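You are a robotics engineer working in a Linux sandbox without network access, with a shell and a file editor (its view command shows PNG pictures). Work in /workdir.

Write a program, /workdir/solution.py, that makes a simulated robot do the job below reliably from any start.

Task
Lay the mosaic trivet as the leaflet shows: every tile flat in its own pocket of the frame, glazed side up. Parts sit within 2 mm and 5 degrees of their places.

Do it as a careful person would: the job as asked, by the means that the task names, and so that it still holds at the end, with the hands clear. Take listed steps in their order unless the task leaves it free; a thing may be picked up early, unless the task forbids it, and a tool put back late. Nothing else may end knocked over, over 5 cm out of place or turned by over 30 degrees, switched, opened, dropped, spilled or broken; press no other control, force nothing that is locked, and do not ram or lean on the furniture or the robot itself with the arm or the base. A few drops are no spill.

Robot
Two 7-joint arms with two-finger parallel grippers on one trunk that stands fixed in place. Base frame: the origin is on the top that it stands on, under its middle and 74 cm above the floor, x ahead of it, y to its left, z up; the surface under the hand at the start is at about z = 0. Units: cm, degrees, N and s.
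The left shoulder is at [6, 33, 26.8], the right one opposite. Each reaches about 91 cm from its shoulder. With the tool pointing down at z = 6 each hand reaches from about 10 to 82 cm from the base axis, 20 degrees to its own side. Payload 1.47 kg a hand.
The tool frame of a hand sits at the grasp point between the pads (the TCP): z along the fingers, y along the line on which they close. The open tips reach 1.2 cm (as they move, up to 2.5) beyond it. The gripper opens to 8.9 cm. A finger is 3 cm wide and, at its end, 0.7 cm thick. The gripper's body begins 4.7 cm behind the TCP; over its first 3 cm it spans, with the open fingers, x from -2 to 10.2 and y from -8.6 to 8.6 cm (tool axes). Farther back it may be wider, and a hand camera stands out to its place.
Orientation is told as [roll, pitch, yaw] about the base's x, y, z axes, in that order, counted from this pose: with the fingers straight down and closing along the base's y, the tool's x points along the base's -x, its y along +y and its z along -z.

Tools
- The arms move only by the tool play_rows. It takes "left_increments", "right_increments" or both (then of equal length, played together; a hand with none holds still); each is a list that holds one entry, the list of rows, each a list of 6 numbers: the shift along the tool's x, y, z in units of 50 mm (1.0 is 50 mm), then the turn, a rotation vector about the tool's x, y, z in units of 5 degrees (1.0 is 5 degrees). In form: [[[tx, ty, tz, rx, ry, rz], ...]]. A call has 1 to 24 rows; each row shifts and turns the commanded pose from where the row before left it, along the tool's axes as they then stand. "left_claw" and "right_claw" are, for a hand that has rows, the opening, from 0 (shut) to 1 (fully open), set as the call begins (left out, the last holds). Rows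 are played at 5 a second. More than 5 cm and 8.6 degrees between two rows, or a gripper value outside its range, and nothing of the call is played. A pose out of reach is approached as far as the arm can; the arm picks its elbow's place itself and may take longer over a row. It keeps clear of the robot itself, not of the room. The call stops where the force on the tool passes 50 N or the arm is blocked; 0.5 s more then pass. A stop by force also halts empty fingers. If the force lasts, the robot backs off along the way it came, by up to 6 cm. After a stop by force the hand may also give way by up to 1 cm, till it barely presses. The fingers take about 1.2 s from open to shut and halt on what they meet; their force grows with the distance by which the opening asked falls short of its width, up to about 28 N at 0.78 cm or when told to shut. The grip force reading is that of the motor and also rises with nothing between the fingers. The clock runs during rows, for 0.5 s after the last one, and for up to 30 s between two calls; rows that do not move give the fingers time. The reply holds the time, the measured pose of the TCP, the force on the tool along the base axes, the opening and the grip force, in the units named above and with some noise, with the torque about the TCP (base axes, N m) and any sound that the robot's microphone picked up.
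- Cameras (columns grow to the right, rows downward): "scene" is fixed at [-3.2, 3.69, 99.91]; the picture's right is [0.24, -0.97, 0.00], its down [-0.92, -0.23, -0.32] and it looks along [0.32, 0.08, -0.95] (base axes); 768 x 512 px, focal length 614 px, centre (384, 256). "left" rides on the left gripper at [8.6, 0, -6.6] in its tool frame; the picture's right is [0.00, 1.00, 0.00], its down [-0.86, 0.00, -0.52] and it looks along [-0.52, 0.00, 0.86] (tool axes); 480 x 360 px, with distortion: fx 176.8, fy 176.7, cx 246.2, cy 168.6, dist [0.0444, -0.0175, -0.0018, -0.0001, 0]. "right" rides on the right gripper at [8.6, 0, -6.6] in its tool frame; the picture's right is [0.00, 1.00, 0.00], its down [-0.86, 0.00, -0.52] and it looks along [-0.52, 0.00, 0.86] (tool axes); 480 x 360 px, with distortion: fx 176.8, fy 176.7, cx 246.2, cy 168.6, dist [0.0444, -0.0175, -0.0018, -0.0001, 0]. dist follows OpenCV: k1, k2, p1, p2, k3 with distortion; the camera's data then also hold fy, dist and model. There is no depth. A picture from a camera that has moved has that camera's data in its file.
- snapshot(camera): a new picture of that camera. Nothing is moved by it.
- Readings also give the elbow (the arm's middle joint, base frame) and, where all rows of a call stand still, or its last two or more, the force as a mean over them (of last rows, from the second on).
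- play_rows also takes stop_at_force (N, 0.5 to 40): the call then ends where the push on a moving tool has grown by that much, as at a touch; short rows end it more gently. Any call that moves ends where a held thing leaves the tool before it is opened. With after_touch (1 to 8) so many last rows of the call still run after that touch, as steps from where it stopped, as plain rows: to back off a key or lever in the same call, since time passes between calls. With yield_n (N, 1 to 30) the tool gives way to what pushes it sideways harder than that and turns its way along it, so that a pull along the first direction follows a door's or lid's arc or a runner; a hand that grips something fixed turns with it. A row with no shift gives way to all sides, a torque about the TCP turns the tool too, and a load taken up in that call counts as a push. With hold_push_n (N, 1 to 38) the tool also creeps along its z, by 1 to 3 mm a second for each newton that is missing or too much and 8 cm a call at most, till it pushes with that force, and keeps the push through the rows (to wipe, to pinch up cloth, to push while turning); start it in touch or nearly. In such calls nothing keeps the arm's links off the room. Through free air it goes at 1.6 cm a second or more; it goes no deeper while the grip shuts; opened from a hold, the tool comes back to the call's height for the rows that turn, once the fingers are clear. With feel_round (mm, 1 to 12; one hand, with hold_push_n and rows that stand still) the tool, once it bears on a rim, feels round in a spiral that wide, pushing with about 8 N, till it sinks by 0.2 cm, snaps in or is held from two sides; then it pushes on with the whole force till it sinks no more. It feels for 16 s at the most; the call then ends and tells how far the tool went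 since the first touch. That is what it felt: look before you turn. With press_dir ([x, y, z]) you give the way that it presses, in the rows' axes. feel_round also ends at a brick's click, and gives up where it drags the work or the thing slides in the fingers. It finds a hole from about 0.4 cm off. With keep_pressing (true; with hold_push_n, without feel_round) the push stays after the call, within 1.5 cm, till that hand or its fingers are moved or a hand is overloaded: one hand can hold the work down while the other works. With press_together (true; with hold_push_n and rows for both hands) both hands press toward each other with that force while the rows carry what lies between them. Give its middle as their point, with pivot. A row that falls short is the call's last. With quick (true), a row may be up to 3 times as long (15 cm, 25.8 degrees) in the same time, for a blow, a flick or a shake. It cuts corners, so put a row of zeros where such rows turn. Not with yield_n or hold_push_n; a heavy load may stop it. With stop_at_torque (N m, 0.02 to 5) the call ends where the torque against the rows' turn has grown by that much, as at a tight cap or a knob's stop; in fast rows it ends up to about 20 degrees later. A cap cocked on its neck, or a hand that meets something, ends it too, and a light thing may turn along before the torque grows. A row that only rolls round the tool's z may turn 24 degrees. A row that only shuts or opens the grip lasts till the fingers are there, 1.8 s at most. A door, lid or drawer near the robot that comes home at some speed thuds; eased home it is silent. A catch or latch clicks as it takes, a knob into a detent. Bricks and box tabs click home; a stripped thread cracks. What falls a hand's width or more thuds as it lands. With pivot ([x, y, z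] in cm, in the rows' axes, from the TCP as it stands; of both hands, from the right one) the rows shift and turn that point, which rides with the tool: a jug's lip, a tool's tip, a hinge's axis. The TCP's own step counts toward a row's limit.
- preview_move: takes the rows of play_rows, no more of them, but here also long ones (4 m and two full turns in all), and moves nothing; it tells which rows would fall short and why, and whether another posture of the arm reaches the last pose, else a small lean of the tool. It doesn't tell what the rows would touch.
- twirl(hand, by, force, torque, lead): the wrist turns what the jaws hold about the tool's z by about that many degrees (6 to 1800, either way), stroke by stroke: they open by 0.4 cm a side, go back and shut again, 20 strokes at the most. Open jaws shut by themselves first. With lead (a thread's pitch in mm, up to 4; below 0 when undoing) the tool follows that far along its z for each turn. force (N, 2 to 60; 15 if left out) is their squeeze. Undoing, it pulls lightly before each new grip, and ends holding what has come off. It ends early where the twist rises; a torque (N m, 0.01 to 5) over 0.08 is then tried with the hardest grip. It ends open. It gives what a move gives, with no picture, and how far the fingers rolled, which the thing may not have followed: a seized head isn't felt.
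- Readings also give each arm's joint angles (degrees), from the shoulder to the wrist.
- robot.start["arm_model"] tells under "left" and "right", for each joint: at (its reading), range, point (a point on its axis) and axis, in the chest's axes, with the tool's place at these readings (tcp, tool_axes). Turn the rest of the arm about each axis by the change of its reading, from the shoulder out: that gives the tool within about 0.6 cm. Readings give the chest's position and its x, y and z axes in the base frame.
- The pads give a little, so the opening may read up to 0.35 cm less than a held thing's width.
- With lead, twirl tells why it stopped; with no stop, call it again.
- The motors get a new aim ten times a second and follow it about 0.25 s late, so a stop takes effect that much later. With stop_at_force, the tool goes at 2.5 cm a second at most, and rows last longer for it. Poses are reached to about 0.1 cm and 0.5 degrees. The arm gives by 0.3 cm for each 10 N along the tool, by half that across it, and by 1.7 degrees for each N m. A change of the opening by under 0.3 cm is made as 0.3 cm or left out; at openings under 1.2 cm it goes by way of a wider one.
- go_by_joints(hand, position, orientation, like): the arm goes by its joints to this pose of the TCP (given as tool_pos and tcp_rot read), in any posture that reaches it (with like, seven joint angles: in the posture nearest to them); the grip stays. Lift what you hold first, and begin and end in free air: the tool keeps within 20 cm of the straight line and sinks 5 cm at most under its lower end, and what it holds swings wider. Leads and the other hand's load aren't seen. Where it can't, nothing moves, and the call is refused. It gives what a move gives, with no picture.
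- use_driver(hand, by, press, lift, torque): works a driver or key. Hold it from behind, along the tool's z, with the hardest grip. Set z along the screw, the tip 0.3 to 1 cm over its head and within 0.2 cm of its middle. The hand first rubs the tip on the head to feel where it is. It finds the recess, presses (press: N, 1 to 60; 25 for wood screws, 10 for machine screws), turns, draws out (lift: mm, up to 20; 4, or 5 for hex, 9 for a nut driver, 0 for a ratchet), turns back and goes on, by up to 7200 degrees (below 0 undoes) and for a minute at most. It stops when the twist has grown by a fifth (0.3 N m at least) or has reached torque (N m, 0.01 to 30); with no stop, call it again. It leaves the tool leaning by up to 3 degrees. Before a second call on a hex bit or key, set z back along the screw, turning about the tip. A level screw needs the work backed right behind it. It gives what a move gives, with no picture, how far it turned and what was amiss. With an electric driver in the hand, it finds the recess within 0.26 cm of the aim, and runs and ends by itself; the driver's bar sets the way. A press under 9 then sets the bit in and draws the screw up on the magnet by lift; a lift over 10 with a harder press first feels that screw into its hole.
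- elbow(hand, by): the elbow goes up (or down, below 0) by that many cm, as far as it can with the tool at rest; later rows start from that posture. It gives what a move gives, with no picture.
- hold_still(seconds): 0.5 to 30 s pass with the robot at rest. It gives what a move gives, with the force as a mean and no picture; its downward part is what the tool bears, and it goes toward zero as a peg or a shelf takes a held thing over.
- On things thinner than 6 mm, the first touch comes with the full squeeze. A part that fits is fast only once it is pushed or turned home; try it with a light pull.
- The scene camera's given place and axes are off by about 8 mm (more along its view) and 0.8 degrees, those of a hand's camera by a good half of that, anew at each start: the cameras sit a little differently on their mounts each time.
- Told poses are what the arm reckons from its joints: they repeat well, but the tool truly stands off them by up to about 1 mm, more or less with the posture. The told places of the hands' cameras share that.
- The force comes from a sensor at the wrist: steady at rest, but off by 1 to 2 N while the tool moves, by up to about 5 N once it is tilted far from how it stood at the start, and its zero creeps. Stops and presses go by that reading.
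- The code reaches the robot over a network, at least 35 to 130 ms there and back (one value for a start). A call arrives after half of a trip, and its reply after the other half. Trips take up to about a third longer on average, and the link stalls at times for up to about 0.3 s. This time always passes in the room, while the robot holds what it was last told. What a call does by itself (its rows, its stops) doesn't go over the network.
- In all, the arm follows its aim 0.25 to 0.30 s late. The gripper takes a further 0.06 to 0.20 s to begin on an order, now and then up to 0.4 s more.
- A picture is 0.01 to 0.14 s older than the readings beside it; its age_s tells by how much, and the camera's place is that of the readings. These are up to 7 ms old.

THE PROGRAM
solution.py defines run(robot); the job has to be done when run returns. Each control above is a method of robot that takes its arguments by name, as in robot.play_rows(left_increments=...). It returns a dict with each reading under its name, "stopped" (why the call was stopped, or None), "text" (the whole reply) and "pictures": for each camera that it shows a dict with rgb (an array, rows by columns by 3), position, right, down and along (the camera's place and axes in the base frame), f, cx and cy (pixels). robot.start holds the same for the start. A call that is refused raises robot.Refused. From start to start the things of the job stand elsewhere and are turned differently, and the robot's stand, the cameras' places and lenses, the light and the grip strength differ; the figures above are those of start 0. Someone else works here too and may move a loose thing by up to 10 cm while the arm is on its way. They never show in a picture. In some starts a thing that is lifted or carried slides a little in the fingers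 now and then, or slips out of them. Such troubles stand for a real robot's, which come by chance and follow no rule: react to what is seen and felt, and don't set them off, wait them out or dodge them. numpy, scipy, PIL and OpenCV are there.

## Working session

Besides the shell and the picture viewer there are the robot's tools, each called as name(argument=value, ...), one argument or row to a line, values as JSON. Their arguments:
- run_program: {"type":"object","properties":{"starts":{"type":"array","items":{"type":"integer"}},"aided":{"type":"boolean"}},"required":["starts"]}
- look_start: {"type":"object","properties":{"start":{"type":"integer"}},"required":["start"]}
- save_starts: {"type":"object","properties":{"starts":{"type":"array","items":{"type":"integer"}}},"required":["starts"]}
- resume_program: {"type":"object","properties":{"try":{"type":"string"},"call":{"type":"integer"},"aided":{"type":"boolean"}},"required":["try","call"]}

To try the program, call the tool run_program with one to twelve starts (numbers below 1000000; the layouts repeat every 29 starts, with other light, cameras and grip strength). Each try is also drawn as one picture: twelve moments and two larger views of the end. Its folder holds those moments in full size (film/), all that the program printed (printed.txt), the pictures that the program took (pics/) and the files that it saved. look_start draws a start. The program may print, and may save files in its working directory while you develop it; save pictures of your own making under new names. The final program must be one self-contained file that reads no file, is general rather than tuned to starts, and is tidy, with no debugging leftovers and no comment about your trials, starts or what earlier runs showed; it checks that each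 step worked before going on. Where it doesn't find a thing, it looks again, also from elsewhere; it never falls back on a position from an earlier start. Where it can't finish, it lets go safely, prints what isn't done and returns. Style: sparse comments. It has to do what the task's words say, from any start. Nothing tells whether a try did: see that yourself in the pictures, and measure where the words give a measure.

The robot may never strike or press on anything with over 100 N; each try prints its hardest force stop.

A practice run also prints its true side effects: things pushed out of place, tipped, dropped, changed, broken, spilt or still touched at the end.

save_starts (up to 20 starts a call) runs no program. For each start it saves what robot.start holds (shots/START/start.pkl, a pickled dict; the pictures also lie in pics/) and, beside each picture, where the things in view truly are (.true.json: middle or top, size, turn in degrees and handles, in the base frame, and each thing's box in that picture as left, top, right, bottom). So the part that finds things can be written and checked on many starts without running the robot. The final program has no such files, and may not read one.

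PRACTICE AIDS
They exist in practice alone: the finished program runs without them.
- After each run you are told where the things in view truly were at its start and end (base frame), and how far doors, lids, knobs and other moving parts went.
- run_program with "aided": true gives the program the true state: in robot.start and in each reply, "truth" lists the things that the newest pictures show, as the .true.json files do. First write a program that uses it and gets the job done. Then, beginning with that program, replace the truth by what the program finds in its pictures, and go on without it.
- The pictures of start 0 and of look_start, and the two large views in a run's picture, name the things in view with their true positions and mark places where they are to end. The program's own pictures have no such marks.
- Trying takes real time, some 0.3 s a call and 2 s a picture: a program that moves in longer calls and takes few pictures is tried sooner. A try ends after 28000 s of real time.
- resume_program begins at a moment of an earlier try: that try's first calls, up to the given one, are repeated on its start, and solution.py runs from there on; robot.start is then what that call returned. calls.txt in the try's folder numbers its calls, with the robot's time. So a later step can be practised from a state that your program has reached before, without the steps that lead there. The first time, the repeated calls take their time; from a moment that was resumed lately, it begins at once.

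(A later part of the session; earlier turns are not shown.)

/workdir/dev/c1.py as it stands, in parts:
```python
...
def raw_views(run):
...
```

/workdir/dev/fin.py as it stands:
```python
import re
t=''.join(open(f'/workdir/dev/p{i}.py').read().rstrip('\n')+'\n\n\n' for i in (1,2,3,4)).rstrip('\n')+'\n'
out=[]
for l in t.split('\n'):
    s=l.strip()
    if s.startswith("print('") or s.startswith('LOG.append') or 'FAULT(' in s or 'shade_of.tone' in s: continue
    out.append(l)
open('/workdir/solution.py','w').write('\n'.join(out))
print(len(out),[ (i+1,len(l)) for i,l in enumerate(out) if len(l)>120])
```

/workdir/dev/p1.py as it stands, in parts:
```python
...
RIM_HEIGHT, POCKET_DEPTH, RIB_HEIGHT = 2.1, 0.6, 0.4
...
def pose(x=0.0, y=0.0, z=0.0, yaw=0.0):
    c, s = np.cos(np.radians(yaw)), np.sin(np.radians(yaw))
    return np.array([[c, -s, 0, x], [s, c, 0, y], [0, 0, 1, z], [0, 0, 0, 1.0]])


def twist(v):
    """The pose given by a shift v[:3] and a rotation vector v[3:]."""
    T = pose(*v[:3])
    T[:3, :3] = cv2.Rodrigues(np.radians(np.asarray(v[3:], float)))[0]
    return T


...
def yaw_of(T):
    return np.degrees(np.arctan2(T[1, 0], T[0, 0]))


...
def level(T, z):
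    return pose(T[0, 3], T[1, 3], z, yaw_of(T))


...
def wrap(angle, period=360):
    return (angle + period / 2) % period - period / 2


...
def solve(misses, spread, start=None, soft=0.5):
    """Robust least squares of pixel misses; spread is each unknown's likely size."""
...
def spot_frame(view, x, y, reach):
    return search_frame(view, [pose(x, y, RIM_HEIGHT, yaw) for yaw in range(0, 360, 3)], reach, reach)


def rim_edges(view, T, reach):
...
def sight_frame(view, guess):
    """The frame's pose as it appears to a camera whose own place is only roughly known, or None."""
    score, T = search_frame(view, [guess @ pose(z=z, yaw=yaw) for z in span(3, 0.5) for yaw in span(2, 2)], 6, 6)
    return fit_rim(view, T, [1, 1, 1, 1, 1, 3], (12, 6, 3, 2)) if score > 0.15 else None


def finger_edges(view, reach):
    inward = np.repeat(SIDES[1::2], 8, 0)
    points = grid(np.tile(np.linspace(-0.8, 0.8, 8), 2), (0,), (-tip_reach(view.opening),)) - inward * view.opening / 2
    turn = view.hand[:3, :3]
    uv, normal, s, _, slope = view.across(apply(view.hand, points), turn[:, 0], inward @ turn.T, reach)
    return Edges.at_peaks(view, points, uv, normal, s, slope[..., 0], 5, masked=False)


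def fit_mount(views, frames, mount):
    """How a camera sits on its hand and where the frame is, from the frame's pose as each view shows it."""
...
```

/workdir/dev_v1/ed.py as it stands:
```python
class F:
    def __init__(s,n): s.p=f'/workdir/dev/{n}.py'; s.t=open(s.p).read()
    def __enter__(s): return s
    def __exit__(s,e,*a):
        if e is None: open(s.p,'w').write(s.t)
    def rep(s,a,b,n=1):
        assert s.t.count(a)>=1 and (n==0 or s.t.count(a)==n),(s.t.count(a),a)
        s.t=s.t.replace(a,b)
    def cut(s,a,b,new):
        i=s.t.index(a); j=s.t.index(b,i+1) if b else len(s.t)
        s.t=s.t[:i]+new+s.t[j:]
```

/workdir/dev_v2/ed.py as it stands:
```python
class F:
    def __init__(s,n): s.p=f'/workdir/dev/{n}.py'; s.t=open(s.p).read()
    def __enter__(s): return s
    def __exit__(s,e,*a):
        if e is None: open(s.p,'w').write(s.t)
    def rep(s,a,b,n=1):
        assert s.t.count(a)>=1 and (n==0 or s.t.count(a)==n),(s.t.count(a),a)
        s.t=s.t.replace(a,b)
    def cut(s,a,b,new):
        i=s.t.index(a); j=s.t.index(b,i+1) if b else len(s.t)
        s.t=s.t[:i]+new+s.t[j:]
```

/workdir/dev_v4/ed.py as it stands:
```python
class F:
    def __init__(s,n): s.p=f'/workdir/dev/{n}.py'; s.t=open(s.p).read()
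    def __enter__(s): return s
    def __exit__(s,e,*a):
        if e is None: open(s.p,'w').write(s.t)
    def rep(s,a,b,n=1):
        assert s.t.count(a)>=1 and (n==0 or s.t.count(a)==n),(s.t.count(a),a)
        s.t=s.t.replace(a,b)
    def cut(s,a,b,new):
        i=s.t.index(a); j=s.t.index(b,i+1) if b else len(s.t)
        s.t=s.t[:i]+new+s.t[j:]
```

```bash
cd /workdir && for d in runs/032_*; do echo $d; grep -E "calib|Setback|mount|fit.*\[1[0-9]," $d/trace.txt | sed 's/True/1/g;s/False/0/g' | cut -c1-175; done; python dev/fin.py
```

```text
runs/032_start111
[22] calib 7 [1, 1, 1, 1, 1, 1, 1]
[22] fit [ 0.407  0.458 -0.432 -0.043  0.171 -0.233  0.231  0.441  0.285 -0.325] [0.073 0.047 0.019 0.043 0.078 0.212] 0.9498117942283564 [16, 16, 16, 16, 16, 16, 16]
[28] mount [ -8.592   0.366   7.229 109.424 110.05   30.847] [34.486 14.984  2.1    0.     0.     0.126] rise 0.041846153846153644
[48] calib 6 [1, 1, 1, 1, 1, 1]
[48] fit [-0.46  -0.439 -1.127 -0.082 -0.004 -0.25  -0.994 -0.386  0.271 -0.701] [0.065 0.069 0.026 0.04  0.097 0.246] 0.9229607250755287 [16, 16, 16, 16, 16, 15]
[54] mount [ -9.507  -0.364   7.332 109.32  110.074  30.659] [34.529 14.991  2.1    0.     0.     0.282] rise -0.016307692307692356
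runs/032_start119
[23] calib 7 [1, 1, 1, 1, 1, 1, 1]
[23] fit [ 0.451 -0.099  0.415 -0.121 -0.04  -0.264  0.203  0.362  0.245 -0.461] [0.081 0.051 0.028 0.061 0.101 0.257] 0.9410222804718218 [16, 16, 16, 16, 16, 16, 16]
[29] mount [ -8.496   0.327   6.229 109.303 109.925  30.407] [34.559 20.047  2.1    0.     0.     0.131] rise 0.05061538461538495
[47] calib 6 [1, 1, 1, 1, 1, 1]
[47] fit [-0.158  0.425  1.463  0.004  0.281  0.185  1.126 -0.18   0.006 -0.59 ] [0.026 0.018 0.042 0.067 0.061 0.042] 0.9937304075235109 [16, 16, 16, 16, 14, 16]
[53] mount [ -7.59   -0.089   5.691 109.953 109.758  30.823] [34.482 20.053  2.1    0.     0.    -0.027] rise 0.050000000000000266
runs/032_start12
[22] calib 7 [1, 1, 1, 1, 1, 1, 1]
[22] fit [-0.09  -0.34  -0.285  0.113  0.175 -0.067 -0.454  0.035  0.208 -0.729] [0.04  0.026 0.032 0.047 0.043 0.15 ] 0.9530638852672751 [16, 16, 16, 16, 16, 16, 16]
[28] mount [ -9.079   0.009   6.688 109.663 110.067  30.633] [34.517  4.988  2.1    0.     0.    -0.119] rise 0.020000000000000018
[50] calib 6 [1, 1, 1, 1, 1, 1]
[50] fit [-0.052 -0.38   0.79   0.035 -0.204  0.283  0.075 -0.151 -0.337 -0.514] [0.031 0.037 0.04  0.068 0.046 0.062] 0.944954128440367 [16, 16, 16, 16, 14, 16]
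[56] mount [ -8.497  -0.105   5.771 109.948 109.448  30.407] [34.52   4.971  2.1    0.     0.    -0.476] rise -0.0063076923076925695
runs/032_start17
[23] calib 7 [1, 1, 1, 1, 1, 1, 1]
[23] fit [-0.318  0.144 -0.256  0.265 -0.123  0.044 -0.155 -0.326 -0.068 -0.379] [0.041 0.017 0.018 0.051 0.069 0.196] 0.9528662420382166 [16, 16, 16, 16, 16, 16, 16]
[29] mount [ -8.738  -0.328   6.929 109.89  109.71   30.243] [29.538 20.009  2.1    0.     0.     0.132] rise 0.029999999999999805
[48] calib 6 [1, 1, 1, 1, 1, 1]
[48] fit [ 0.22  -0.086 -0.548  0.065 -0.266 -0.041 -0.327  0.196 -0.125 -0.722] [0.036 0.02  0.025 0.05  0.025 0.032] 0.9970414201183432 [16, 16, 16, 16, 15, 16]
[54] mount [ -8.968   0.32    7.145 109.601 109.578  30.314] [29.478 20.037  2.1    0.     0.     0.09 ] rise 0.06123076923076942
runs/032_start36
[23] calib 7 [1, 1, 1, 1, 1, 1, 1]
[23] fit [-0.192  0.258 -1.21   0.227  0.097  0.162 -0.49  -0.065 -0.081 -0.308] [0.034 0.032 0.023 0.053 0.097 0.151] 0.9649561952440551 [16, 16, 16, 16, 16, 16, 16]
[29] mount [ -9.065  -0.224   7.649 110.102 109.707  30.601] [34.536 15.011  2.1    0.     0.     0.132] rise 0.010000000000000231
[50] calib 6 [1, 1, 1, 1, 1, 1]
[50] fit [-0.285 -0.145  0.09  -0.001  0.136 -0.449 -0.104 -0.221  0.516 -0.443] [0.091 0.033 0.022 0.024 0.104 0.233] 0.9437689969604863 [16, 16, 16, 16, 16, 16]
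[56] mount [ -8.697  -0.219   6.559 109.231 110.13   30.641] [34.531 15.031  2.1    0.     0.    -0.02 ] rise 0.051230769230769635
runs/032_start39
[23] calib 7 [1, 1, 1, 1, 1, 1, 1]
[23] fit [-0.072  0.241 -0.    -0.182  0.378  0.062  0.301  0.043  0.159 -0.795] [0.104 0.054 0.038 0.045 0.099 0.186] 0.9496774193548387 [16, 16, 16, 16, 14, 16, 16]
[29] mount [ -8.433   0.012   6.705 109.765 109.824  31.054] [29.564 20.     2.1    0.     0.     0.672] rise -0.019384615384615334
[48] calib 6 [1, 1, 1, 1, 1, 1]
[48] fit [-0.108  0.334 -1.58  -0.06  -0.104 -0.287 -0.536 -0.116  0.2   -0.666] [0.048 0.035 0.016 0.039 0.096 0.219] 0.9422222222222222 [16, 16, 16, 16, 14, 16]
[54] mount [ -8.868  -0.167   7.747 109.339 109.956  30.289] [29.54  19.974  2.1    0.     0.     0.085] rise -0.04938461538461558
runs/032_start4
[23] calib 7 [1, 1, 1, 1, 1, 1, 1]
[23] Setback: the views of the frame disagree
[44] calib 7 [1, 1, 1, 1, 1, 1, 0]
[44] fit [ 0.202  0.207  1.397  0.109 -0.338 -0.124  0.896 -0.019 -0.073 -0.575] [0.026 0.042 0.02  0.026 0.028 0.038] 0.9744360902255639 [16, 16, 16, 16, 15, 16]
[50] mount [ -7.752   0.104   5.53  109.572 109.829  30.095] [27.355 17.873  2.1    0.     0.    -2.111] rise 0.010000000000000231
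[71] calib 6 [1, 1, 1, 1, 1, 1]
[71] fit [-0.099 -0.009 -0.565  0.201 -0.223 -0.36  -0.23  -0.351  0.201 -0.531] [0.03  0.044 0.014 0.069 0.083 0.013] 0.988388969521045 [16, 16, 16, 16, 16, 16]
[79] mount [ -8.99   -0.02    7.191 109.463 110.07   30.025] [27.392 17.86   2.1    0.     0.    -2.027] rise 0.031230769230769173
runs/032_start44
[22] calib 7 [1, 1, 1, 1, 1, 1, 1]
[22] fit [ 0.003 -0.14   0.061 -0.514 -0.288 -0.233  0.077 -0.136  0.17  -0.603] [0.047 0.046 0.016 0.054 0.088 0.225] 0.9560723514211886 [16, 16, 16, 16, 16, 16, 16]
[28] mount [ -8.669   0.008   6.447 109.198 109.406  30.548] [29.478 15.053  2.1    0.     0.     0.2  ] rise -0.008153846153846178
[47] calib 6 [1, 1, 1, 1, 1, 1]
[47] fit [ 0.624 -0.347  0.062 -0.011  0.252 -0.18  -0.148  0.758  0.389 -0.375] [0.034 0.02  0.033 0.031 0.016 0.145] 0.8811074918566775 [16, 16, 16, 16, 13, 16]
[53] mount [ -8.963   0.587   6.484 109.545 109.963  30.718] [29.349 15.07   2.1    0.     0.     0.445] rise 0.07184615384615389
1389 []
```

```bash
cd /workdir/dev && cat > c4.py <<'EOF'
from c1 import *
import off
off.print=lambda *a:None
def fit_mount2(views, frames, mount):
    rims = [rim_edges(view, T, 2) for view, T in zip(views, frames)]
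    frame, fingers = level(frames[0], RIM_HEIGHT), []
    def misses(x):
        M, T, shifts = mount @ twist(x[:6]), frame @ pose(x[6], x[7], 0, x[8]), x[10:].reshape(-1, 6)
        return np.concatenate([e.misses(T @ twist(d), e.view.hand @ M) for e, d in zip(rims, shifts)]
                              + [e.misses(np.eye(4), M) + x[9] for e in fingers])
    for _ in range(2):
        x = solve(misses, [0.6] * 3 + [0.3] * 3 + [2, 2, 4, 1] + ([0.04] * 3 + [0.07] * 3) * len(views))
        q=np.mean(abs(misses(x)) < 0.7)
        for view in views:
            view.camera = view.hand @ mount @ twist(x[:6])
        T=frame @ pose(x[6], x[7], 0, x[8])
        fingers = [finger_edges(view, 4) for view in views]
        rims = [rim_edges(view, T, 2) for view in views]
    return mount @ twist(x[:6]), T, q, abs(x[10:].reshape(-1,6)).max(0)
runs=[os.path.basename(os.path.dirname(p)) for g in sys.argv[1:] for p in sorted(glob.glob(f'/workdir/runs/{g}*/log.pkl'))]
E=[]
for run in runs:
    views,mounts=raw_views(run)
    for side in ('left','right'):
        vs=[]
        for v in views:
            if v.side==side and abs(v.opening-3)<.3:
                if vs and v.hand[2,3]>12: break
                vs.append(v)
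            elif vs: break
        if len(vs)<4: continue
        frame=mounts['left'][1]; m0=vs[0].mount0
        guess=spot_frame(vs[0],*frame[:2,3],14)[1]
        fr=[sight_frame(v,guess) for v in vs]
        a=[v for v,T in zip(vs,fr) if T is not None]; b=[T for T in fr if T is not None]
        try: M1,T1=fit_mount(a,b,m0)
        except Setback: continue
        for v in vs: v.camera=v.hand@m0
        M2,T2,q,sh=fit_mount2(a,b,m0)
        err=lambda T: np.r_[wrap(T[0,3]+.5,5),wrap(T[1,3],5),yaw_of(T)]
        print(run,side,len(a),err(T1),err(T2),round(q,3),sh,flush=True)
        if abs(err(T2)).max()<1: E.append(np.r_[err(T1),err(T2)])
print(np.sqrt(np.mean(np.square(E),0)),abs(np.array(E)).max(0))
EOF
(OMP_NUM_THREADS=1 python c4.py 032 > /tmp/a.txt 2>&1 & OMP_NUM_THREADS=1 python c4.py 022 020 > /tmp/b.txt 2>&1; wait); cat /tmp/a.txt; tail -1 /tmp/b.txt
```

```text
032_start111 left 7 [-0.014 -0.016  0.127] [-0.003 -0.019 -0.065] 0.996 [0.01  0.016 0.015 0.042 0.027 0.036]
032_start111 right 6 [ 0.029 -0.009  0.282] [ 0.043 -0.004 -0.006] 0.98 [0.067 0.058 0.034 0.052 0.058 0.037]
032_start119 left 7 [0.059 0.046 0.124] [ 0.073  0.04  -0.09 ] 0.99 [0.028 0.034 0.03  0.076 0.05  0.053]
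032_start119 right 6 [-0.018  0.053 -0.027] [-0.018  0.053 -0.025] 0.994 [0.026 0.019 0.042 0.068 0.06  0.042]
032_start12 left 7 [ 0.017 -0.012 -0.114] [ 0.025 -0.014 -0.228] 0.983 [0.035 0.013 0.034 0.063 0.039 0.07 ]
032_start12 right 6 [ 0.02  -0.029 -0.476] [ 0.025 -0.006 -0.287] 0.985 [0.04  0.018 0.012 0.05  0.025 0.037]
032_start17 left 7 [0.038 0.009 0.132] [ 0.047  0.005 -0.024] 0.997 [0.021 0.022 0.019 0.062 0.052 0.045]
032_start17 right 6 [-0.022  0.037  0.09 ] [-0.022  0.037  0.09 ] 0.997 [0.036 0.02  0.026 0.05  0.026 0.033]
032_start36 left 7 [0.036 0.011 0.133] [0.042 0.009 0.013] 0.996 [0.04  0.032 0.022 0.053 0.075 0.023]
032_start36 right 6 [ 0.031  0.031 -0.02 ] [ 0.049  0.033 -0.301] 0.997 [0.039 0.025 0.02  0.014 0.015 0.033]
032_start39 left 7 [0.064 0.    0.672] [ 0.087 -0.003  0.314] 0.993 [0.063 0.023 0.038 0.036 0.034 0.054]
032_start39 right 6 [ 0.04  -0.026  0.085] [ 0.05  -0.024 -0.104] 0.992 [0.027 0.031 0.016 0.067 0.065 0.048]
032_start4 right 6 [-2.108 -2.14  -2.027] [-2.108 -2.14  -2.027] 0.988 [0.03  0.044 0.014 0.066 0.08  0.018]
032_start44 left 7 [-0.022  0.053  0.203] [-0.013  0.049  0.042] 0.99 [0.027 0.038 0.02  0.067 0.11  0.048]
032_start44 right 6 [-0.151  0.07   0.445] [-0.146  0.087  0.184] 0.973 [0.015 0.021 0.03  0.073 0.059 0.051]
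[0.053 0.035 0.279 0.058 0.036 0.167] [0.151 0.07  0.672 0.146 0.087 0.314]
[0.03  0.029 0.216 0.031 0.029 0.156] [0.085 0.077 0.609 0.091 0.072 0.448]
```

```bash
cd /workdir/dev && python - <<'EOF'
from ed import F
with F('p1') as f:
    f.rep('''        for view in views:
            view.camera = view.hand @ mount @ twist(x[:6])
        fingers = [finger_edges(view, 4) for view in views]
    return mount @ twist(x[:6]), frame @ pose(x[6], x[7], 0, x[8])
''','''        true_mount, true_frame = mount @ twist(x[:6]), frame @ pose(x[6], x[7], 0, x[8])
        for view in views:
            view.camera = view.hand @ true_mount
        rims = [rim_edges(view, true_frame, 2) for view in views]
        fingers = [finger_edges(view, 4) for view in views]
    return true_mount, true_frame
''')
EOF
(OMP_NUM_THREADS=1 timeout 550 python c2.py 5 0.7 032 > /tmp/a.txt 2>&1 &  OMP_NUM_THREADS=1 timeout 550 python c2.py 6 0.7 025 > /tmp/b.txt 2>&1; wait); grep -hE "\||FAIL|old|Error" /tmp/a.txt /tmp/b.txt; cd .. && python dev/fin.py && python -m py_compile solution.py && cp solution.py dev/final_b.py && md5sum solution.py && cat dev/last.py
```

```text
032_start36 right 6 [-0.253 -0.179  0.078] True d=0.05 | 0 [-1.176  1.365  1.091] [1 1 1 1 1 0] [0.01  0.005 0.005]
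032_start4 left BASE FAIL [True, True, True, True, True, True, True]
{'old': [36, 9, 0], 'new': [45, 0, 0]}
025_start43 left 6 [0.166 0.258 0.467] True d=0.00 | 0 [ 0.737  1.244 -3.038] [1 1 1 0 1 1] [0.006 0.001 0.007]
025_start48 left BASE FAIL [True, True, True, True, True, True]
{'old': [25, 8, 0], 'new': [33, 0, 0]}
1391 []
2cc4abc9b4533885a28bda4af4e0f668  solution.py
import sys,glob,os,cv2,numpy as np
ims=[]
for d in sorted(glob.glob(f'/workdir/runs/{sys.argv[1]}_*')):
    f=max(glob.glob(d+'/pics/*.png'),key=lambda f:int(os.path.basename(f).split('_')[0]))
    im=cv2.resize(cv2.imread(f)[10:250,125:365],(300,300),interpolation=cv2.INTER_CUBIC)
    cv2.putText(im,d.split('start')[-1],(3,18),0,0.6,(0,255,255),2); ims.append(im)
ims+=[ims[0]*0]*(-len(ims)%4)
cv2.imwrite('/workdir/v/a.png',np.vstack([np.hstack(ims[i:i+4]) for i in range(0,len(ims),4)]))
```

```bash
cd /workdir && grep -E "found frame|Setback" runs/025_start48/trace.txt | head -4
```

```text
[6] found frame [34.326 15.387  1.633  0.132 -0.268 -0.005] 0.8
[19] Setback: the views of the frame disagree
[22] found frame [29.308 16.721  1.624  0.023 -0.008  0.109] 0.81
[78] Setback: it found no way there; nothing moved
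```

run_program(
  starts=[119,120,121,122,123,124,125,126,127,128,129],
)

```text
start 119: the program ran to its end; ended at 2612 s after 854 calls; force stops 0; side effects: none; picture: runs/033_start119/film.png
truly, at the start (base frame, cm): trivet frame middle [36.0, 20.0, 1.1], turned -90.0 degrees; large black tile middle [42.7, 53.7, 0.9], turned -4.0 degrees; large white tile middle [43.1, 0.6, 0.9], turned -92.0 degrees; large grey tile middle [27.3, 38.3, 0.9], turned -88.0 degrees; large black tile middle [28.5, -10.8, 0.9], turned -11.0 degrees; oblong white tile middle [42.7, 38.3, 0.9], turned -84.0 degrees; oblong black tile middle [44.5, -15.4, 0.9], turned 94.0 degrees; oblong white tile middle [32.4, 45.8, 0.9], turned 110.0 degrees; oblong black tile middle [40.4, -5.9, 0.9], turned -10.0 degrees; oblong white tile middle [27.3, 53.7, 0.9], turned -94.0 degrees; oblong grey tile middle [27.8, 2.4, 0.9], turned -13.0 degrees; small grey tile middle [40.5, 46.4, 0.9], turned -170.0 degrees; small grey tile middle [36.4, -12.1, 0.9], turned 9.0 degrees; small white tile middle [33.6, 56.6, 0.9], turned 98.0 degrees; small grey tile middle [35.5, 1.5, 0.9], turned -103.0 degrees; small black tile middle [35.0, 38.3, 0.9], turned -86.0 degrees
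truly, at the end (base frame, cm): trivet frame middle [30.1, 18.5, 1.1], turned -90.0 degrees; large black tile middle [42.7, 53.7, 0.9], turned -4.0 degrees; large white tile middle [43.1, 0.6, 0.9], turned -92.0 degrees; large grey tile middle [27.3, 38.3, 0.9], turned -88.0 degrees; large black tile middle [28.5, -10.8, 0.9], turned -11.0 degrees; oblong white tile middle [42.7, 38.3, 0.9], turned -84.0 degrees; oblong black tile middle [44.5, -15.4, 0.9], turned 94.0 degrees; oblong white tile middle [32.4, 45.8, 0.9], turned 110.0 degrees; oblong black tile middle [40.4, -5.9, 0.9], turned -10.0 degrees; oblong white tile middle [27.3, 53.7, 0.9], turned -94.0 degrees; oblong grey tile middle [27.8, 2.4, 0.9], turned -13.0 degrees; small grey tile middle [35.1, -0.1, 0.9], turned -180.0 degrees; small grey tile middle [36.4, -12.1, 0.9], turned 9.0 degrees; small white tile middle [33.6, 56.6, 0.9], turned 98.0 degrees; small grey tile middle [41.2, 45.8, 0.9], turned 0.0 degrees; small black tile middle [32.5, 17.2, 2.0], turned -89.0 degrees
Setback: the views of the frame disagree
Setback: the tile is no longer where it was
Setback: a tile is missing (small, black)
Setback: a tile is missing (small, black)
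Setback: a tile is missing (small, black)
Setback: a tile is missing (small, black)
Setback: a tile is missing (small, black)
Setback: a tile is missing (small, black)
Setback: a tile is missing (small, black)
Setback: the fingers did not close on the tile
Setback: a tile is missing (small, black)
Setback: a tile is missing (small, black)
Setback: a tile is missing (small, black)
Setback: a tile is missing (small, black)
Setback: a tile is missing (small, black)
Not done: a tile is missing (small, black). Tiles still to lay: large black, oblong white, small white, oblong grey, large grey, small black, small grey, small black, small grey, oblong white, large white, oblong black, small white, oblong white, large black, small grey, oblong black.

start 120: the program ran to its end; ended at 5672 s after 1970 calls; force stops 0; side effects: none; picture: runs/033_start120/film.png
truly, at the start (base frame, cm): trivet frame middle [31.0, 20.0, 1.1], turned -90.0 degrees; large black tile middle [38.5, 55.1, 0.9], turned 121.0 degrees; large white tile middle [37.8, 0.0, 0.9], turned -85.0 degrees; large grey tile middle [22.3, 38.3, 0.9], turned -88.0 degrees; large black tile middle [22.5, -15.4, 0.9], turned 7.0 degrees; oblong white tile middle [37.7, 38.3, 0.9], turned -84.0 degrees; oblong black tile middle [39.6, -16.9, 0.9], turned 80.0 degrees; oblong white tile middle [30.0, 46.0, 0.9], turned -3.0 degrees; oblong black tile middle [27.8, -12.1, 0.9], turned -86.0 degrees; oblong white tile middle [24.8, 51.3, 0.9], turned -159.0 degrees; oblong grey tile middle [22.4, 0.0, 0.9], turned -7.0 degrees; small grey tile middle [35.9, 47.2, 0.9], turned 109.0 degrees; small grey tile middle [40.7, -7.7, 0.9], turned -123.0 degrees; small white tile middle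 [24.8, 57.4, 0.9], turned 146.0 degrees; small grey tile middle [30.1, 0.0, 0.9], turned -96.0 degrees; small black tile middle [30.0, 38.3, 0.9], turned -86.0 degrees
truly, at the end (base frame, cm): trivet frame middle [31.0, 16.4, 1.1], turned -91.0 degrees; large black tile middle [38.5, 55.1, 0.9], turned 121.0 degrees; large white tile middle [32.0, 11.2, 2.0], turned -1.0 degrees; large grey tile middle [26.9, 19.0, 2.0], turned -1.0 degrees; large black tile middle [24.2, 11.3, 2.0], turned -91.0 degrees; oblong white tile middle [34.7, 17.6, 2.0], turned -1.0 degrees; oblong black tile middle [30.8, 16.4, 2.0], turned -91.0 degrees; oblong white tile middle [24.2, 15.2, 2.0], turned -1.0 degrees; oblong black tile middle [36.0, 13.7, 2.0], turned 89.0 degrees; oblong white tile middle [29.5, 22.9, 2.0], turned 179.0 degrees; oblong grey tile middle [23.0, 21.7, 2.0], turned 89.0 degrees; small grey tile middle [33.3, 15.1, 2.0], turned 89.0 degrees; small grey tile middle [28.1, 9.9, 2.0], turned -91.0 degrees; small white tile middle [23.0, 17.8, 2.0], turned 179.0 degrees; small grey tile middle [35.9, 9.8, 2.0], turned -90.0 degrees; small black tile middle [25.7, 22.9, 2.0], turned -1.0 degrees
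Setback: a tile is missing (small, black)
Setback: a tile is missing (small, black)
Setback: the tile is no longer where it was
Setback: the tile is no longer where it was
Setback: a tile is missing (large, black)
Setback: the tile is no longer where it was
Setback: a tile is missing (large, black)
Setback: a tile is missing (large, black)
Setback: a tile is missing (large, black)
Setback: a tile is missing (large, black)
Setback: a tile is missing (large, black)
Setback: a tile is missing (large, black)
Setback: a tile is missing (large, black)
Setback: a tile is missing (large, black)
Setback: a tile is missing (large, black)
Setback: a tile is missing (large, black)
Setback: the tile is no longer where it was
Setback: a tile is missing (large, black)
Setback: a tile is missing (large, black)
Setback: a tile is missing (large, black)
Setback: a tile is missing (large, black)
Setback: a tile is missing (large, black)
Setback: a tile is missing (large, black)
Setback: a tile is missing (large, black)
Setback: a tile is missing (large, black)
Setback: a tile is missing (large, black)
Setback: a tile is missing (large, black)
Setback: a tile is missing (large, black)
Setback: a tile is missing (large, black)
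Setback: a tile is missing (large, black)
Not done: a tile is missing (large, black). Tiles still to lay: large black, large black.

start 121: the program ran to its end; ended at 1291 s after 521 calls; force stops 0; side effects: none; picture: runs/033_start121/film.png
truly, at the start (base frame, cm): trivet frame middle [36.0, 20.0, 1.1], turned -90.0 degrees; large black tile middle [44.9, 49.7, 0.9], turned 25.0 degrees; large white tile middle [43.6, 1.8, 0.9], turned -85.0 degrees; large grey tile middle [27.3, 38.3, 0.9], turned -88.0 degrees; large black tile middle [26.3, -14.2, 0.9], turned -140.0 degrees; oblong white tile middle [42.7, 38.3, 0.9], turned -84.0 degrees; oblong black tile middle [44.1, -11.2, 0.9], turned 77.0 degrees; oblong white tile middle [31.8, 46.2, 0.9], turned -83.0 degrees; oblong black tile middle [35.9, -6.0, 0.9], turned -96.0 degrees; oblong white tile middle [27.3, 53.7, 0.9], turned -94.0 degrees; oblong grey tile middle [28.2, 1.7, 0.9], turned -7.0 degrees; small grey tile middle [37.3, 48.1, 0.9], turned -75.0 degrees; small grey tile middle [43.6, -5.9, 0.9], turned -87.0 degrees; small white tile middle [38.1, 55.8, 0.9], turned -29.0 degrees; small grey tile middle [35.9, 1.7, 0.9], turned -96.0 degrees; small black tile middle [35.0, 38.3, 0.9], turned -86.0 degrees
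truly, at the end (base frame, cm): trivet frame middle [36.0, 20.0, 1.1], turned -90.0 degrees; large black tile middle [29.3, 14.8, 2.0], turned 0.0 degrees; large white tile middle [37.1, 14.8, 2.0], turned 0.0 degrees; large grey tile middle [31.9, 22.6, 2.0], turned -90.0 degrees; large black tile middle [39.7, 25.2, 2.0], turned -90.0 degrees; oblong white tile middle [39.7, 21.3, 2.0], turned 0.0 degrees; oblong black tile middle [41.0, 17.4, 2.0], turned 90.0 degrees; oblong white tile middle [34.5, 26.5, 2.0], turned 0.0 degrees; oblong black tile middle [35.8, 20.0, 2.0], turned -90.0 degrees; oblong white tile middle [29.3, 18.7, 2.0], turned 180.0 degrees; oblong grey tile middle [28.0, 25.2, 2.0], turned -90.0 degrees; small grey tile middle [38.4, 18.7, 2.0], turned -90.0 degrees; small grey tile middle [33.2, 13.5, 2.0], turned 0.0 degrees; small white tile middle [28.0, 21.3, 2.0], turned 0.0 degrees; small grey tile middle [41.0, 13.5, 2.0], turned -90.0 degrees; small black tile middle [30.6, 26.5, 2.0], turned -90.0 degrees
Setback: the tile slipped out of the fingers
The mosaic is laid.

start 122: the program ran to its end; ended at 1257 s after 511 calls; force stops 0; side effects: none; picture: runs/033_start122/film.png
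truly, at the start (base frame, cm): trivet frame middle [36.0, 10.0, 1.1], turned -90.0 degrees; large black tile middle [42.7, 43.7, 0.9], turned -4.0 degrees; large white tile middle [43.2, -10.0, 0.9], turned -89.0 degrees; large grey tile middle [27.3, 28.3, 0.9], turned -88.0 degrees; large black tile middle [30.7, -24.3, 0.9], turned 32.0 degrees; oblong white tile middle [42.7, 28.3, 0.9], turned -84.0 degrees; oblong black tile middle [40.8, -19.1, 0.9], turned -125.0 degrees; oblong white tile middle [35.0, 36.0, 0.9], turned -3.0 degrees; oblong black tile middle [35.1, -17.2, 0.9], turned -99.0 degrees; oblong white tile middle [27.3, 43.7, 0.9], turned -94.0 degrees; oblong grey tile middle [27.8, -9.2, 0.9], turned -10.0 degrees; small grey tile middle [45.1, 35.2, 0.9], turned 154.0 degrees; small grey tile middle [46.6, -17.1, 0.9], turned -97.0 degrees; small white tile middle [32.1, 43.2, 0.9], turned 70.0 degrees; small grey tile middle [35.5, -9.6, 0.9], turned -100.0 degrees; small black tile middle [35.0, 28.3, 0.9], turned -86.0 degrees
truly, at the end (base frame, cm): trivet frame middle [36.0, 10.0, 1.1], turned -90.0 degrees; large black tile middle [39.7, 15.2, 2.0], turned 0.0 degrees; large white tile middle [37.1, 4.8, 2.0], turned 0.0 degrees; large grey tile middle [31.9, 12.6, 2.0], turned -90.0 degrees; large black tile middle [29.3, 4.8, 2.0], turned 90.0 degrees; oblong white tile middle [39.7, 11.3, 2.0], turned 0.0 degrees; oblong black tile middle [35.8, 10.0, 2.0], turned -89.0 degrees; oblong white tile middle [29.3, 8.7, 2.0], turned 0.0 degrees; oblong black tile middle [41.0, 7.4, 2.0], turned -90.0 degrees; oblong white tile middle [34.5, 16.5, 2.0], turned -180.0 degrees; oblong grey tile middle [28.0, 15.2, 2.0], turned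 -90.0 degrees; small grey tile middle [33.2, 3.5, 2.0], turned 179.0 degrees; small grey tile middle [41.0, 3.5, 2.0], turned 179.0 degrees; small white tile middle [28.0, 11.3, 2.0], turned 0.0 degrees; small grey tile middle [33.2, 8.7, 2.0], turned -90.0 degrees; small black tile middle [30.6, 16.5, 2.0], turned 0.0 degrees
Setback: the fingers get no hold of the tiles that are due
The mosaic is laid.

start 123: the program ran to its end; ended at 1338 s after 524 calls; force stops 0; side effects: none; picture: runs/033_start123/film.png
truly, at the start (base frame, cm): trivet frame middle [36.0, 15.0, 1.1], turned -90.0 degrees; large black tile middle [42.7, 48.7, 0.9], turned -4.0 degrees; large white tile middle [42.7, -3.3, 0.9], turned -86.0 degrees; large grey tile middle [27.3, 33.3, 0.9], turned -88.0 degrees; large black tile middle [27.3, -18.7, 0.9], turned 7.0 degrees; oblong white tile middle [42.7, 33.3, 0.9], turned -84.0 degrees; oblong black tile middle [42.7, -18.7, 0.9], turned -96.0 degrees; oblong white tile middle [26.2, 46.5, 0.9], turned 110.0 degrees; oblong black tile middle [35.0, -11.0, 0.9], turned -96.0 degrees; oblong white tile middle [34.4, 46.2, 0.9], turned -139.0 degrees; oblong grey tile middle [27.3, -3.3, 0.9], turned -7.0 degrees; small grey tile middle [45.8, 41.2, 0.9], turned -120.0 degrees; small grey tile middle [40.8, -12.5, 0.9], turned -121.0 degrees; small white tile middle [33.3, 51.5, 0.9], turned 88.0 degrees; small grey tile middle [35.0, -3.3, 0.9], turned -97.0 degrees; small black tile middle [35.0, 33.3, 0.9], turned -86.0 degrees
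truly, at the end (base frame, cm): trivet frame middle [36.0, 15.0, 1.1], turned -90.0 degrees; large black tile middle [39.7, 20.2, 2.0], turned -180.0 degrees; large white tile middle [37.1, 9.8, 2.0], turned 0.0 degrees; large grey tile middle [31.9, 17.6, 2.0], turned 0.0 degrees; large black tile middle [29.3, 9.8, 2.0], turned 90.0 degrees; oblong white tile middle [39.7, 16.3, 2.0], turned 179.0 degrees; oblong black tile middle [41.0, 12.4, 2.0], turned 90.0 degrees; oblong white tile middle [29.3, 13.7, 2.0], turned -180.0 degrees; oblong black tile middle [35.8, 15.1, 2.0], turned -90.0 degrees; oblong white tile middle [34.5, 21.5, 2.0], turned 180.0 degrees; oblong grey tile middle [28.0, 20.2, 2.0], turned -90.0 degrees; small grey tile middle [41.0, 8.5, 2.0], turned -180.0 degrees; small grey tile middle [38.4, 13.8, 2.0], turned -90.0 degrees; small white tile middle [28.0, 16.3, 2.0], turned 0.0 degrees; small grey tile middle [33.2, 13.7, 2.0], turned -90.0 degrees; small black tile middle [33.2, 11.1, 2.0], turned 0.0 degrees
Setback: the tile slipped out of the fingers
The mosaic is laid.

start 124: the program ran to its end; ended at 1263 s after 509 calls; force stops 0; side effects: none; picture: runs/033_start124/film.png
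truly, at the start (base frame, cm): trivet frame middle [31.0, 20.0, 1.1], turned -90.0 degrees; large black tile middle [37.7, 53.7, 0.9], turned -4.0 degrees; large white tile middle [37.7, 1.7, 0.9], turned -86.0 degrees; large grey tile middle [22.3, 38.3, 0.9], turned -88.0 degrees; large black tile middle [22.3, -13.7, 0.9], turned 7.0 degrees; oblong white tile middle [37.7, 38.3, 0.9], turned -84.0 degrees; oblong black tile middle [40.5, -11.6, 0.9], turned 142.0 degrees; oblong white tile middle [30.0, 46.0, 0.9], turned -3.0 degrees; oblong black tile middle [31.9, -9.7, 0.9], turned 12.0 degrees; oblong white tile middle [22.3, 53.7, 0.9], turned -94.0 degrees; oblong grey tile middle [22.3, 1.7, 0.9], turned -7.0 degrees; small grey tile middle [37.7, 46.0, 0.9], turned -83.0 degrees; small grey tile middle [34.6, -4.7, 0.9], turned 153.0 degrees; small white tile middle [29.8, 56.9, 0.9], turned -147.0 degrees; small grey tile middle [30.0, 1.7, 0.9], turned -97.0 degrees; small black tile middle [30.0, 38.3, 0.9], turned -86.0 degrees
truly, at the end (base frame, cm): trivet frame middle [31.0, 20.0, 1.1], turned -90.0 degrees; large black tile middle [24.3, 14.8, 2.0], turned 0.0 degrees; large white tile middle [32.1, 14.8, 2.0], turned 0.0 degrees; large grey tile middle [26.9, 22.6, 2.0], turned 0.0 degrees; large black tile middle [34.7, 25.2, 2.0], turned -90.0 degrees; oblong white tile middle [29.5, 26.5, 2.0], turned 0.0 degrees; oblong black tile middle [36.0, 17.4, 2.0], turned 90.0 degrees; oblong white tile middle [24.3, 18.7, 2.0], turned 0.0 degrees; oblong black tile middle [30.8, 20.0, 2.0], turned 90.0 degrees; oblong white tile middle [34.7, 21.3, 2.0], turned 0.0 degrees; oblong grey tile middle [23.0, 25.2, 2.0], turned -90.0 degrees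; small grey tile middle [33.4, 18.7, 2.0], turned -90.0 degrees; small grey tile middle [36.0, 13.5, 2.0], turned 180.0 degrees; small white tile middle [23.0, 21.3, 2.0], turned 180.0 degrees; small grey tile middle [28.2, 13.5, 2.0], turned -89.0 degrees; small black tile middle [25.6, 26.5, 2.0], turned -90.0 degrees
Setback: the left arm fell short
The mosaic is laid.

start 125: the program ran to its end; ended at 1219 s after 484 calls; force stops 0; side effects: none; picture: runs/033_start125/film.png
truly, at the start (base frame, cm): trivet frame middle [31.0, 15.0, 1.1], turned -90.0 degrees; large black tile middle [38.0, 46.1, 0.9], turned 153.0 degrees; large white tile middle [37.7, -3.3, 0.9], turned -86.0 degrees; large grey tile middle [22.3, 33.3, 0.9], turned -88.0 degrees; large black tile middle [23.2, -18.8, 0.9], turned 61.0 degrees; oblong white tile middle [37.7, 33.3, 0.9], turned -84.0 degrees; oblong black tile middle [37.6, -21.0, 0.9], turned 175.0 degrees; oblong white tile middle [30.0, 41.0, 0.9], turned -3.0 degrees; oblong black tile middle [30.0, -11.0, 0.9], turned -96.0 degrees; oblong white tile middle [21.8, 45.9, 0.9], turned 31.0 degrees; oblong grey tile middle [22.3, -3.3, 0.9], turned -7.0 degrees; small grey tile middle [36.1, 38.3, 0.9], turned 177.0 degrees; small grey tile middle [41.1, -12.0, 0.9], turned -71.0 degrees; small white tile middle [31.6, 46.9, 0.9], turned -33.0 degrees; small grey tile middle [30.0, -3.3, 0.9], turned -97.0 degrees; small black tile middle [30.0, 33.3, 0.9], turned -86.0 degrees
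truly, at the end (base frame, cm): trivet frame middle [31.0, 15.0, 1.1], turned -90.0 degrees; large black tile middle [24.3, 9.8, 2.0], turned 180.0 degrees; large white tile middle [32.1, 9.8, 2.0], turned 180.0 degrees; large grey tile middle [26.9, 17.6, 2.0], turned -90.0 degrees; large black tile middle [34.7, 20.2, 2.0], turned 0.0 degrees; oblong white tile middle [34.7, 16.3, 2.0], turned 0.0 degrees; oblong black tile middle [36.0, 12.4, 2.0], turned 90.0 degrees; oblong white tile middle [24.3, 13.7, 2.0], turned 0.0 degrees; oblong black tile middle [30.8, 15.0, 2.0], turned -90.0 degrees; oblong white tile middle [29.5, 21.5, 2.0], turned 0.0 degrees; oblong grey tile middle [23.0, 20.2, 2.0], turned -90.0 degrees; small grey tile middle [33.4, 13.7, 2.0], turned -90.0 degrees; small grey tile middle [28.2, 8.5, 2.0], turned 0.0 degrees; small white tile middle [30.8, 18.9, 2.0], turned 0.0 degrees; small grey tile middle [36.0, 8.5, 2.0], turned -90.0 degrees; small black tile middle [25.6, 21.5, 2.0], turned -90.0 degrees
The mosaic is laid.

start 126: the program ran to its end; ended at 1148 s after 471 calls; force stops 0; side effects: none; picture: runs/033_start126/film.png
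truly, at the start (base frame, cm): trivet frame middle [31.0, 20.0, 1.1], turned -90.0 degrees; large black tile middle [37.7, 53.7, 0.9], turned -4.0 degrees; large white tile middle [39.0, 0.2, 0.9], turned -87.0 degrees; large grey tile middle [22.3, 38.3, 0.9], turned -88.0 degrees; large black tile middle [23.3, -14.9, 0.9], turned 6.0 degrees; oblong white tile middle [37.7, 38.3, 0.9], turned -84.0 degrees; oblong black tile middle [40.7, -16.8, 0.9], turned 56.0 degrees; oblong white tile middle [30.0, 46.0, 0.9], turned -3.0 degrees; oblong black tile middle [31.2, -7.4, 0.9], turned -98.0 degrees; oblong white tile middle [22.3, 53.7, 0.9], turned -94.0 degrees; oblong grey tile middle [23.6, 0.5, 0.9], turned -8.0 degrees; small grey tile middle [40.1, 46.3, 0.9], turned 26.0 degrees; small grey tile middle [37.3, -10.1, 0.9], turned 111.0 degrees; small white tile middle [35.2, 44.6, 0.9], turned -8.0 degrees; small grey tile middle [31.3, 0.3, 0.9], turned -98.0 degrees; small black tile middle [30.0, 38.3, 0.9], turned -86.0 degrees
truly, at the end (base frame, cm): trivet frame middle [31.0, 20.0, 1.1], turned -90.0 degrees; large black tile middle [34.7, 25.2, 2.0], turned 0.0 degrees; large white tile middle [32.1, 14.8, 2.0], turned 0.0 degrees; large grey tile middle [26.9, 22.6, 2.0], turned 0.0 degrees; large black tile middle [24.3, 14.8, 2.0], turned -90.0 degrees; oblong white tile middle [29.5, 26.5, 2.0], turned 0.0 degrees; oblong black tile middle [36.0, 17.4, 2.0], turned 90.0 degrees; oblong white tile middle [24.3, 18.7, 2.0], turned 0.0 degrees; oblong black tile middle [30.8, 20.1, 2.0], turned -90.0 degrees; oblong white tile middle [34.7, 21.3, 2.0], turned -180.0 degrees; oblong grey tile middle [23.0, 25.2, 2.0], turned -91.0 degrees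; small grey tile middle [28.2, 18.7, 2.0], turned 0.0 degrees; small grey tile middle [36.0, 13.5, 2.0], turned -180.0 degrees; small white tile middle [30.8, 23.9, 2.0], turned 0.0 degrees; small grey tile middle [28.2, 13.5, 2.0], turned -90.0 degrees; small black tile middle [28.2, 16.1, 2.0], turned -90.0 degrees
The mosaic is laid.

start 127: the program ran to its end; ended at 1224 s after 496 calls; force stops 0; side effects: none; picture: runs/033_start127/film.png
truly, at the start (base frame, cm): trivet frame middle [31.0, 20.0, 1.1], turned -90.0 degrees; large black tile middle [34.4, 52.9, 0.9], turned 106.0 degrees; large white tile middle [38.1, 1.2, 0.9], turned -88.0 degrees; large grey tile middle [22.3, 38.3, 0.9], turned -88.0 degrees; large black tile middle [23.5, -15.9, 0.9], turned 173.0 degrees; oblong white tile middle [37.7, 38.3, 0.9], turned -84.0 degrees; oblong black tile middle [40.0, -16.2, 0.9], turned 178.0 degrees; oblong white tile middle [30.0, 46.0, 0.9], turned -3.0 degrees; oblong black tile middle [32.4, -4.1, 0.9], turned 179.0 degrees; oblong white tile middle [21.3, 49.9, 0.9], turned 173.0 degrees; oblong grey tile middle [22.7, 1.9, 0.9], turned -10.0 degrees; small grey tile middle [37.7, 46.0, 0.9], turned -83.0 degrees; small grey tile middle [21.9, -10.2, 0.9], turned 12.0 degrees; small white tile middle [27.6, 56.3, 0.9], turned -173.0 degrees; small grey tile middle [30.4, 1.6, 0.9], turned -99.0 degrees; small black tile middle [30.0, 38.3, 0.9], turned -86.0 degrees
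truly, at the end (base frame, cm): trivet frame middle [31.0, 20.0, 1.1], turned -90.0 degrees; large black tile middle [34.7, 25.2, 2.0], turned 90.0 degrees; large white tile middle [32.1, 14.8, 2.0], turned -90.0 degrees; large grey tile middle [26.9, 22.6, 2.0], turned 0.0 degrees; large black tile middle [24.3, 14.8, 2.0], turned 90.0 degrees; oblong white tile middle [34.7, 21.3, 2.0], turned 0.0 degrees; oblong black tile middle [36.0, 17.4, 2.0], turned 90.0 degrees; oblong white tile middle [24.3, 18.7, 2.0], turned 0.0 degrees; oblong black tile middle [30.8, 20.1, 2.0], turned 90.0 degrees; oblong white tile middle [29.5, 26.6, 2.0], turned 180.0 degrees; oblong grey tile middle [23.0, 25.2, 2.0], turned -90.0 degrees; small grey tile middle [33.4, 18.7, 2.0], turned 0.0 degrees; small grey tile middle [28.2, 13.5, 2.0], turned 90.0 degrees; small white tile middle [30.8, 23.9, 2.0], turned -90.0 degrees; small grey tile middle [36.0, 13.5, 2.0], turned -90.0 degrees; small black tile middle [25.6, 26.6, 2.0], turned -90.0 degrees
Setback: the fingers do not get down beside the tile
The mosaic is laid.

start 128: the program ran to its end; ended at 1217 s after 492 calls; force stops 0; side effects: none; picture: runs/033_start128/film.png
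truly, at the start (base frame, cm): trivet frame middle [36.0, 5.0, 1.1], turned -90.0 degrees; large black tile middle [41.7, 37.2, 0.9], turned 50.0 degrees; large white tile middle [42.7, -13.3, 0.9], turned -86.0 degrees; large grey tile middle [27.3, 23.3, 0.9], turned -88.0 degrees; large black tile middle [27.3, -28.7, 0.9], turned 7.0 degrees; oblong white tile middle [42.7, 23.3, 0.9], turned -84.0 degrees; oblong black tile middle [44.3, -27.8, 0.9], turned 50.0 degrees; oblong white tile middle [35.0, 31.0, 0.9], turned -3.0 degrees; oblong black tile middle [37.6, -28.6, 0.9], turned -175.0 degrees; oblong white tile middle [29.7, 40.2, 0.9], turned -59.0 degrees; oblong grey tile middle [27.3, -13.3, 0.9], turned -7.0 degrees; small grey tile middle [42.7, 31.0, 0.9], turned -83.0 degrees; small grey tile middle [43.3, -19.8, 0.9], turned 102.0 degrees; small white tile middle [35.0, 38.7, 0.9], turned -5.0 degrees; small grey tile middle [35.0, -13.3, 0.9], turned -97.0 degrees; small black tile middle [35.0, 23.3, 0.9], turned -86.0 degrees
truly, at the end (base frame, cm): trivet frame middle [36.0, 5.0, 1.1], turned -90.0 degrees; large black tile middle [29.3, -0.2, 2.0], turned 90.0 degrees; large white tile middle [37.1, -0.2, 2.0], turned 0.0 degrees; large grey tile middle [31.9, 7.7, 2.0], turned -90.0 degrees; large black tile middle [39.7, 10.2, 2.0], turned 0.0 degrees; oblong white tile middle [29.3, 3.7, 2.0], turned 0.0 degrees; oblong black tile middle [41.0, 2.4, 2.0], turned -90.0 degrees; oblong white tile middle [34.5, 11.5, 2.0], turned 180.0 degrees; oblong black tile middle [35.8, 5.1, 2.0], turned -90.0 degrees; oblong white tile middle [39.7, 6.3, 2.0], turned 0.0 degrees; oblong grey tile middle [28.0, 10.2, 2.0], turned -89.0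 degrees; small grey tile middle [41.0, -1.5, 2.0], turned 0.0 degrees; small grey tile middle [33.2, 3.7, 2.0], turned -180.0 degrees; small white tile middle [28.0, 6.3, 2.0], turned 90.0 degrees; small grey tile middle [38.4, 3.8, 2.0], turned -180.0 degrees; small black tile middle [30.6, 11.5, 2.0], turned -89.0 degrees
Setback: the fingers get no hold of the tiles that are due
The mosaic is laid.

start 129: the program ran to its end; ended at 1362 s after 529 calls; force stops 0; side effects: none; picture: runs/033_start129/film.png
truly, at the start (base frame, cm): trivet frame middle [31.0, 15.0, 1.1], turned -90.0 degrees; large black tile middle [35.7, 50.0, 0.9], turned -40.0 degrees; large white tile middle [38.6, -2.7, 0.9], turned -87.0 degrees; large grey tile middle [22.3, 33.3, 0.9], turned -88.0 degrees; large black tile middle [22.3, -18.7, 0.9], turned 114.0 degrees; oblong white tile middle [37.7, 33.3, 0.9], turned -84.0 degrees; oblong black tile middle [36.2, -16.7, 0.9], turned -62.0 degrees; oblong white tile middle [27.6, 43.3, 0.9], turned -13.0 degrees; oblong black tile middle [30.7, -10.2, 0.9], turned -98.0 degrees; oblong white tile middle [22.3, 48.7, 0.9], turned -94.0 degrees; oblong grey tile middle [23.3, -2.3, 0.9], turned -8.0 degrees; small grey tile middle [35.5, 40.5, 0.9], turned 11.0 degrees; small grey tile middle [36.3, -9.5, 0.9], turned -165.0 degrees; small white tile middle [28.2, 51.6, 0.9], turned 50.0 degrees; small grey tile middle [30.9, -2.5, 0.9], turned -98.0 degrees; small black tile middle [30.0, 33.3, 0.9], turned -86.0 degrees
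truly, at the end (base frame, cm): trivet frame middle [31.0, 15.0, 1.1], turned -90.0 degrees; large black tile middle [34.7, 20.2, 2.0], turned -90.0 degrees; large white tile middle [32.1, 9.8, 2.0], turned 0.0 degrees; large grey tile middle [26.9, 17.6, 2.0], turned -90.0 degrees; large black tile middle [24.3, 9.8, 2.0], turned 90.0 degrees; oblong white tile middle [29.4, 21.6, 2.0], turned 0.0 degrees; oblong black tile middle [36.0, 12.4, 2.0], turned -89.0 degrees; oblong white tile middle [24.3, 13.7, 2.0], turned 0.0 degrees; oblong black tile middle [30.7, 15.1, 2.0], turned -90.0 degrees; oblong white tile middle [34.7, 16.3, 2.0], turned 0.0 degrees; oblong grey tile middle [23.0, 20.2, 2.0], turned -90.0 degrees; small grey tile middle [33.3, 13.7, 2.0], turned 0.0 degrees; small grey tile middle [28.2, 8.5, 2.0], turned -90.0 degrees; small white tile middle [22.9, 16.3, 2.0], turned 90.0 degrees; small grey tile middle [28.2, 13.7, 2.0], turned -90.0 degrees; small black tile middle [28.2, 11.1, 2.0], turned -90.0 degrees
Setback: the tile slipped out of the fingers
The mosaic is laid.
```

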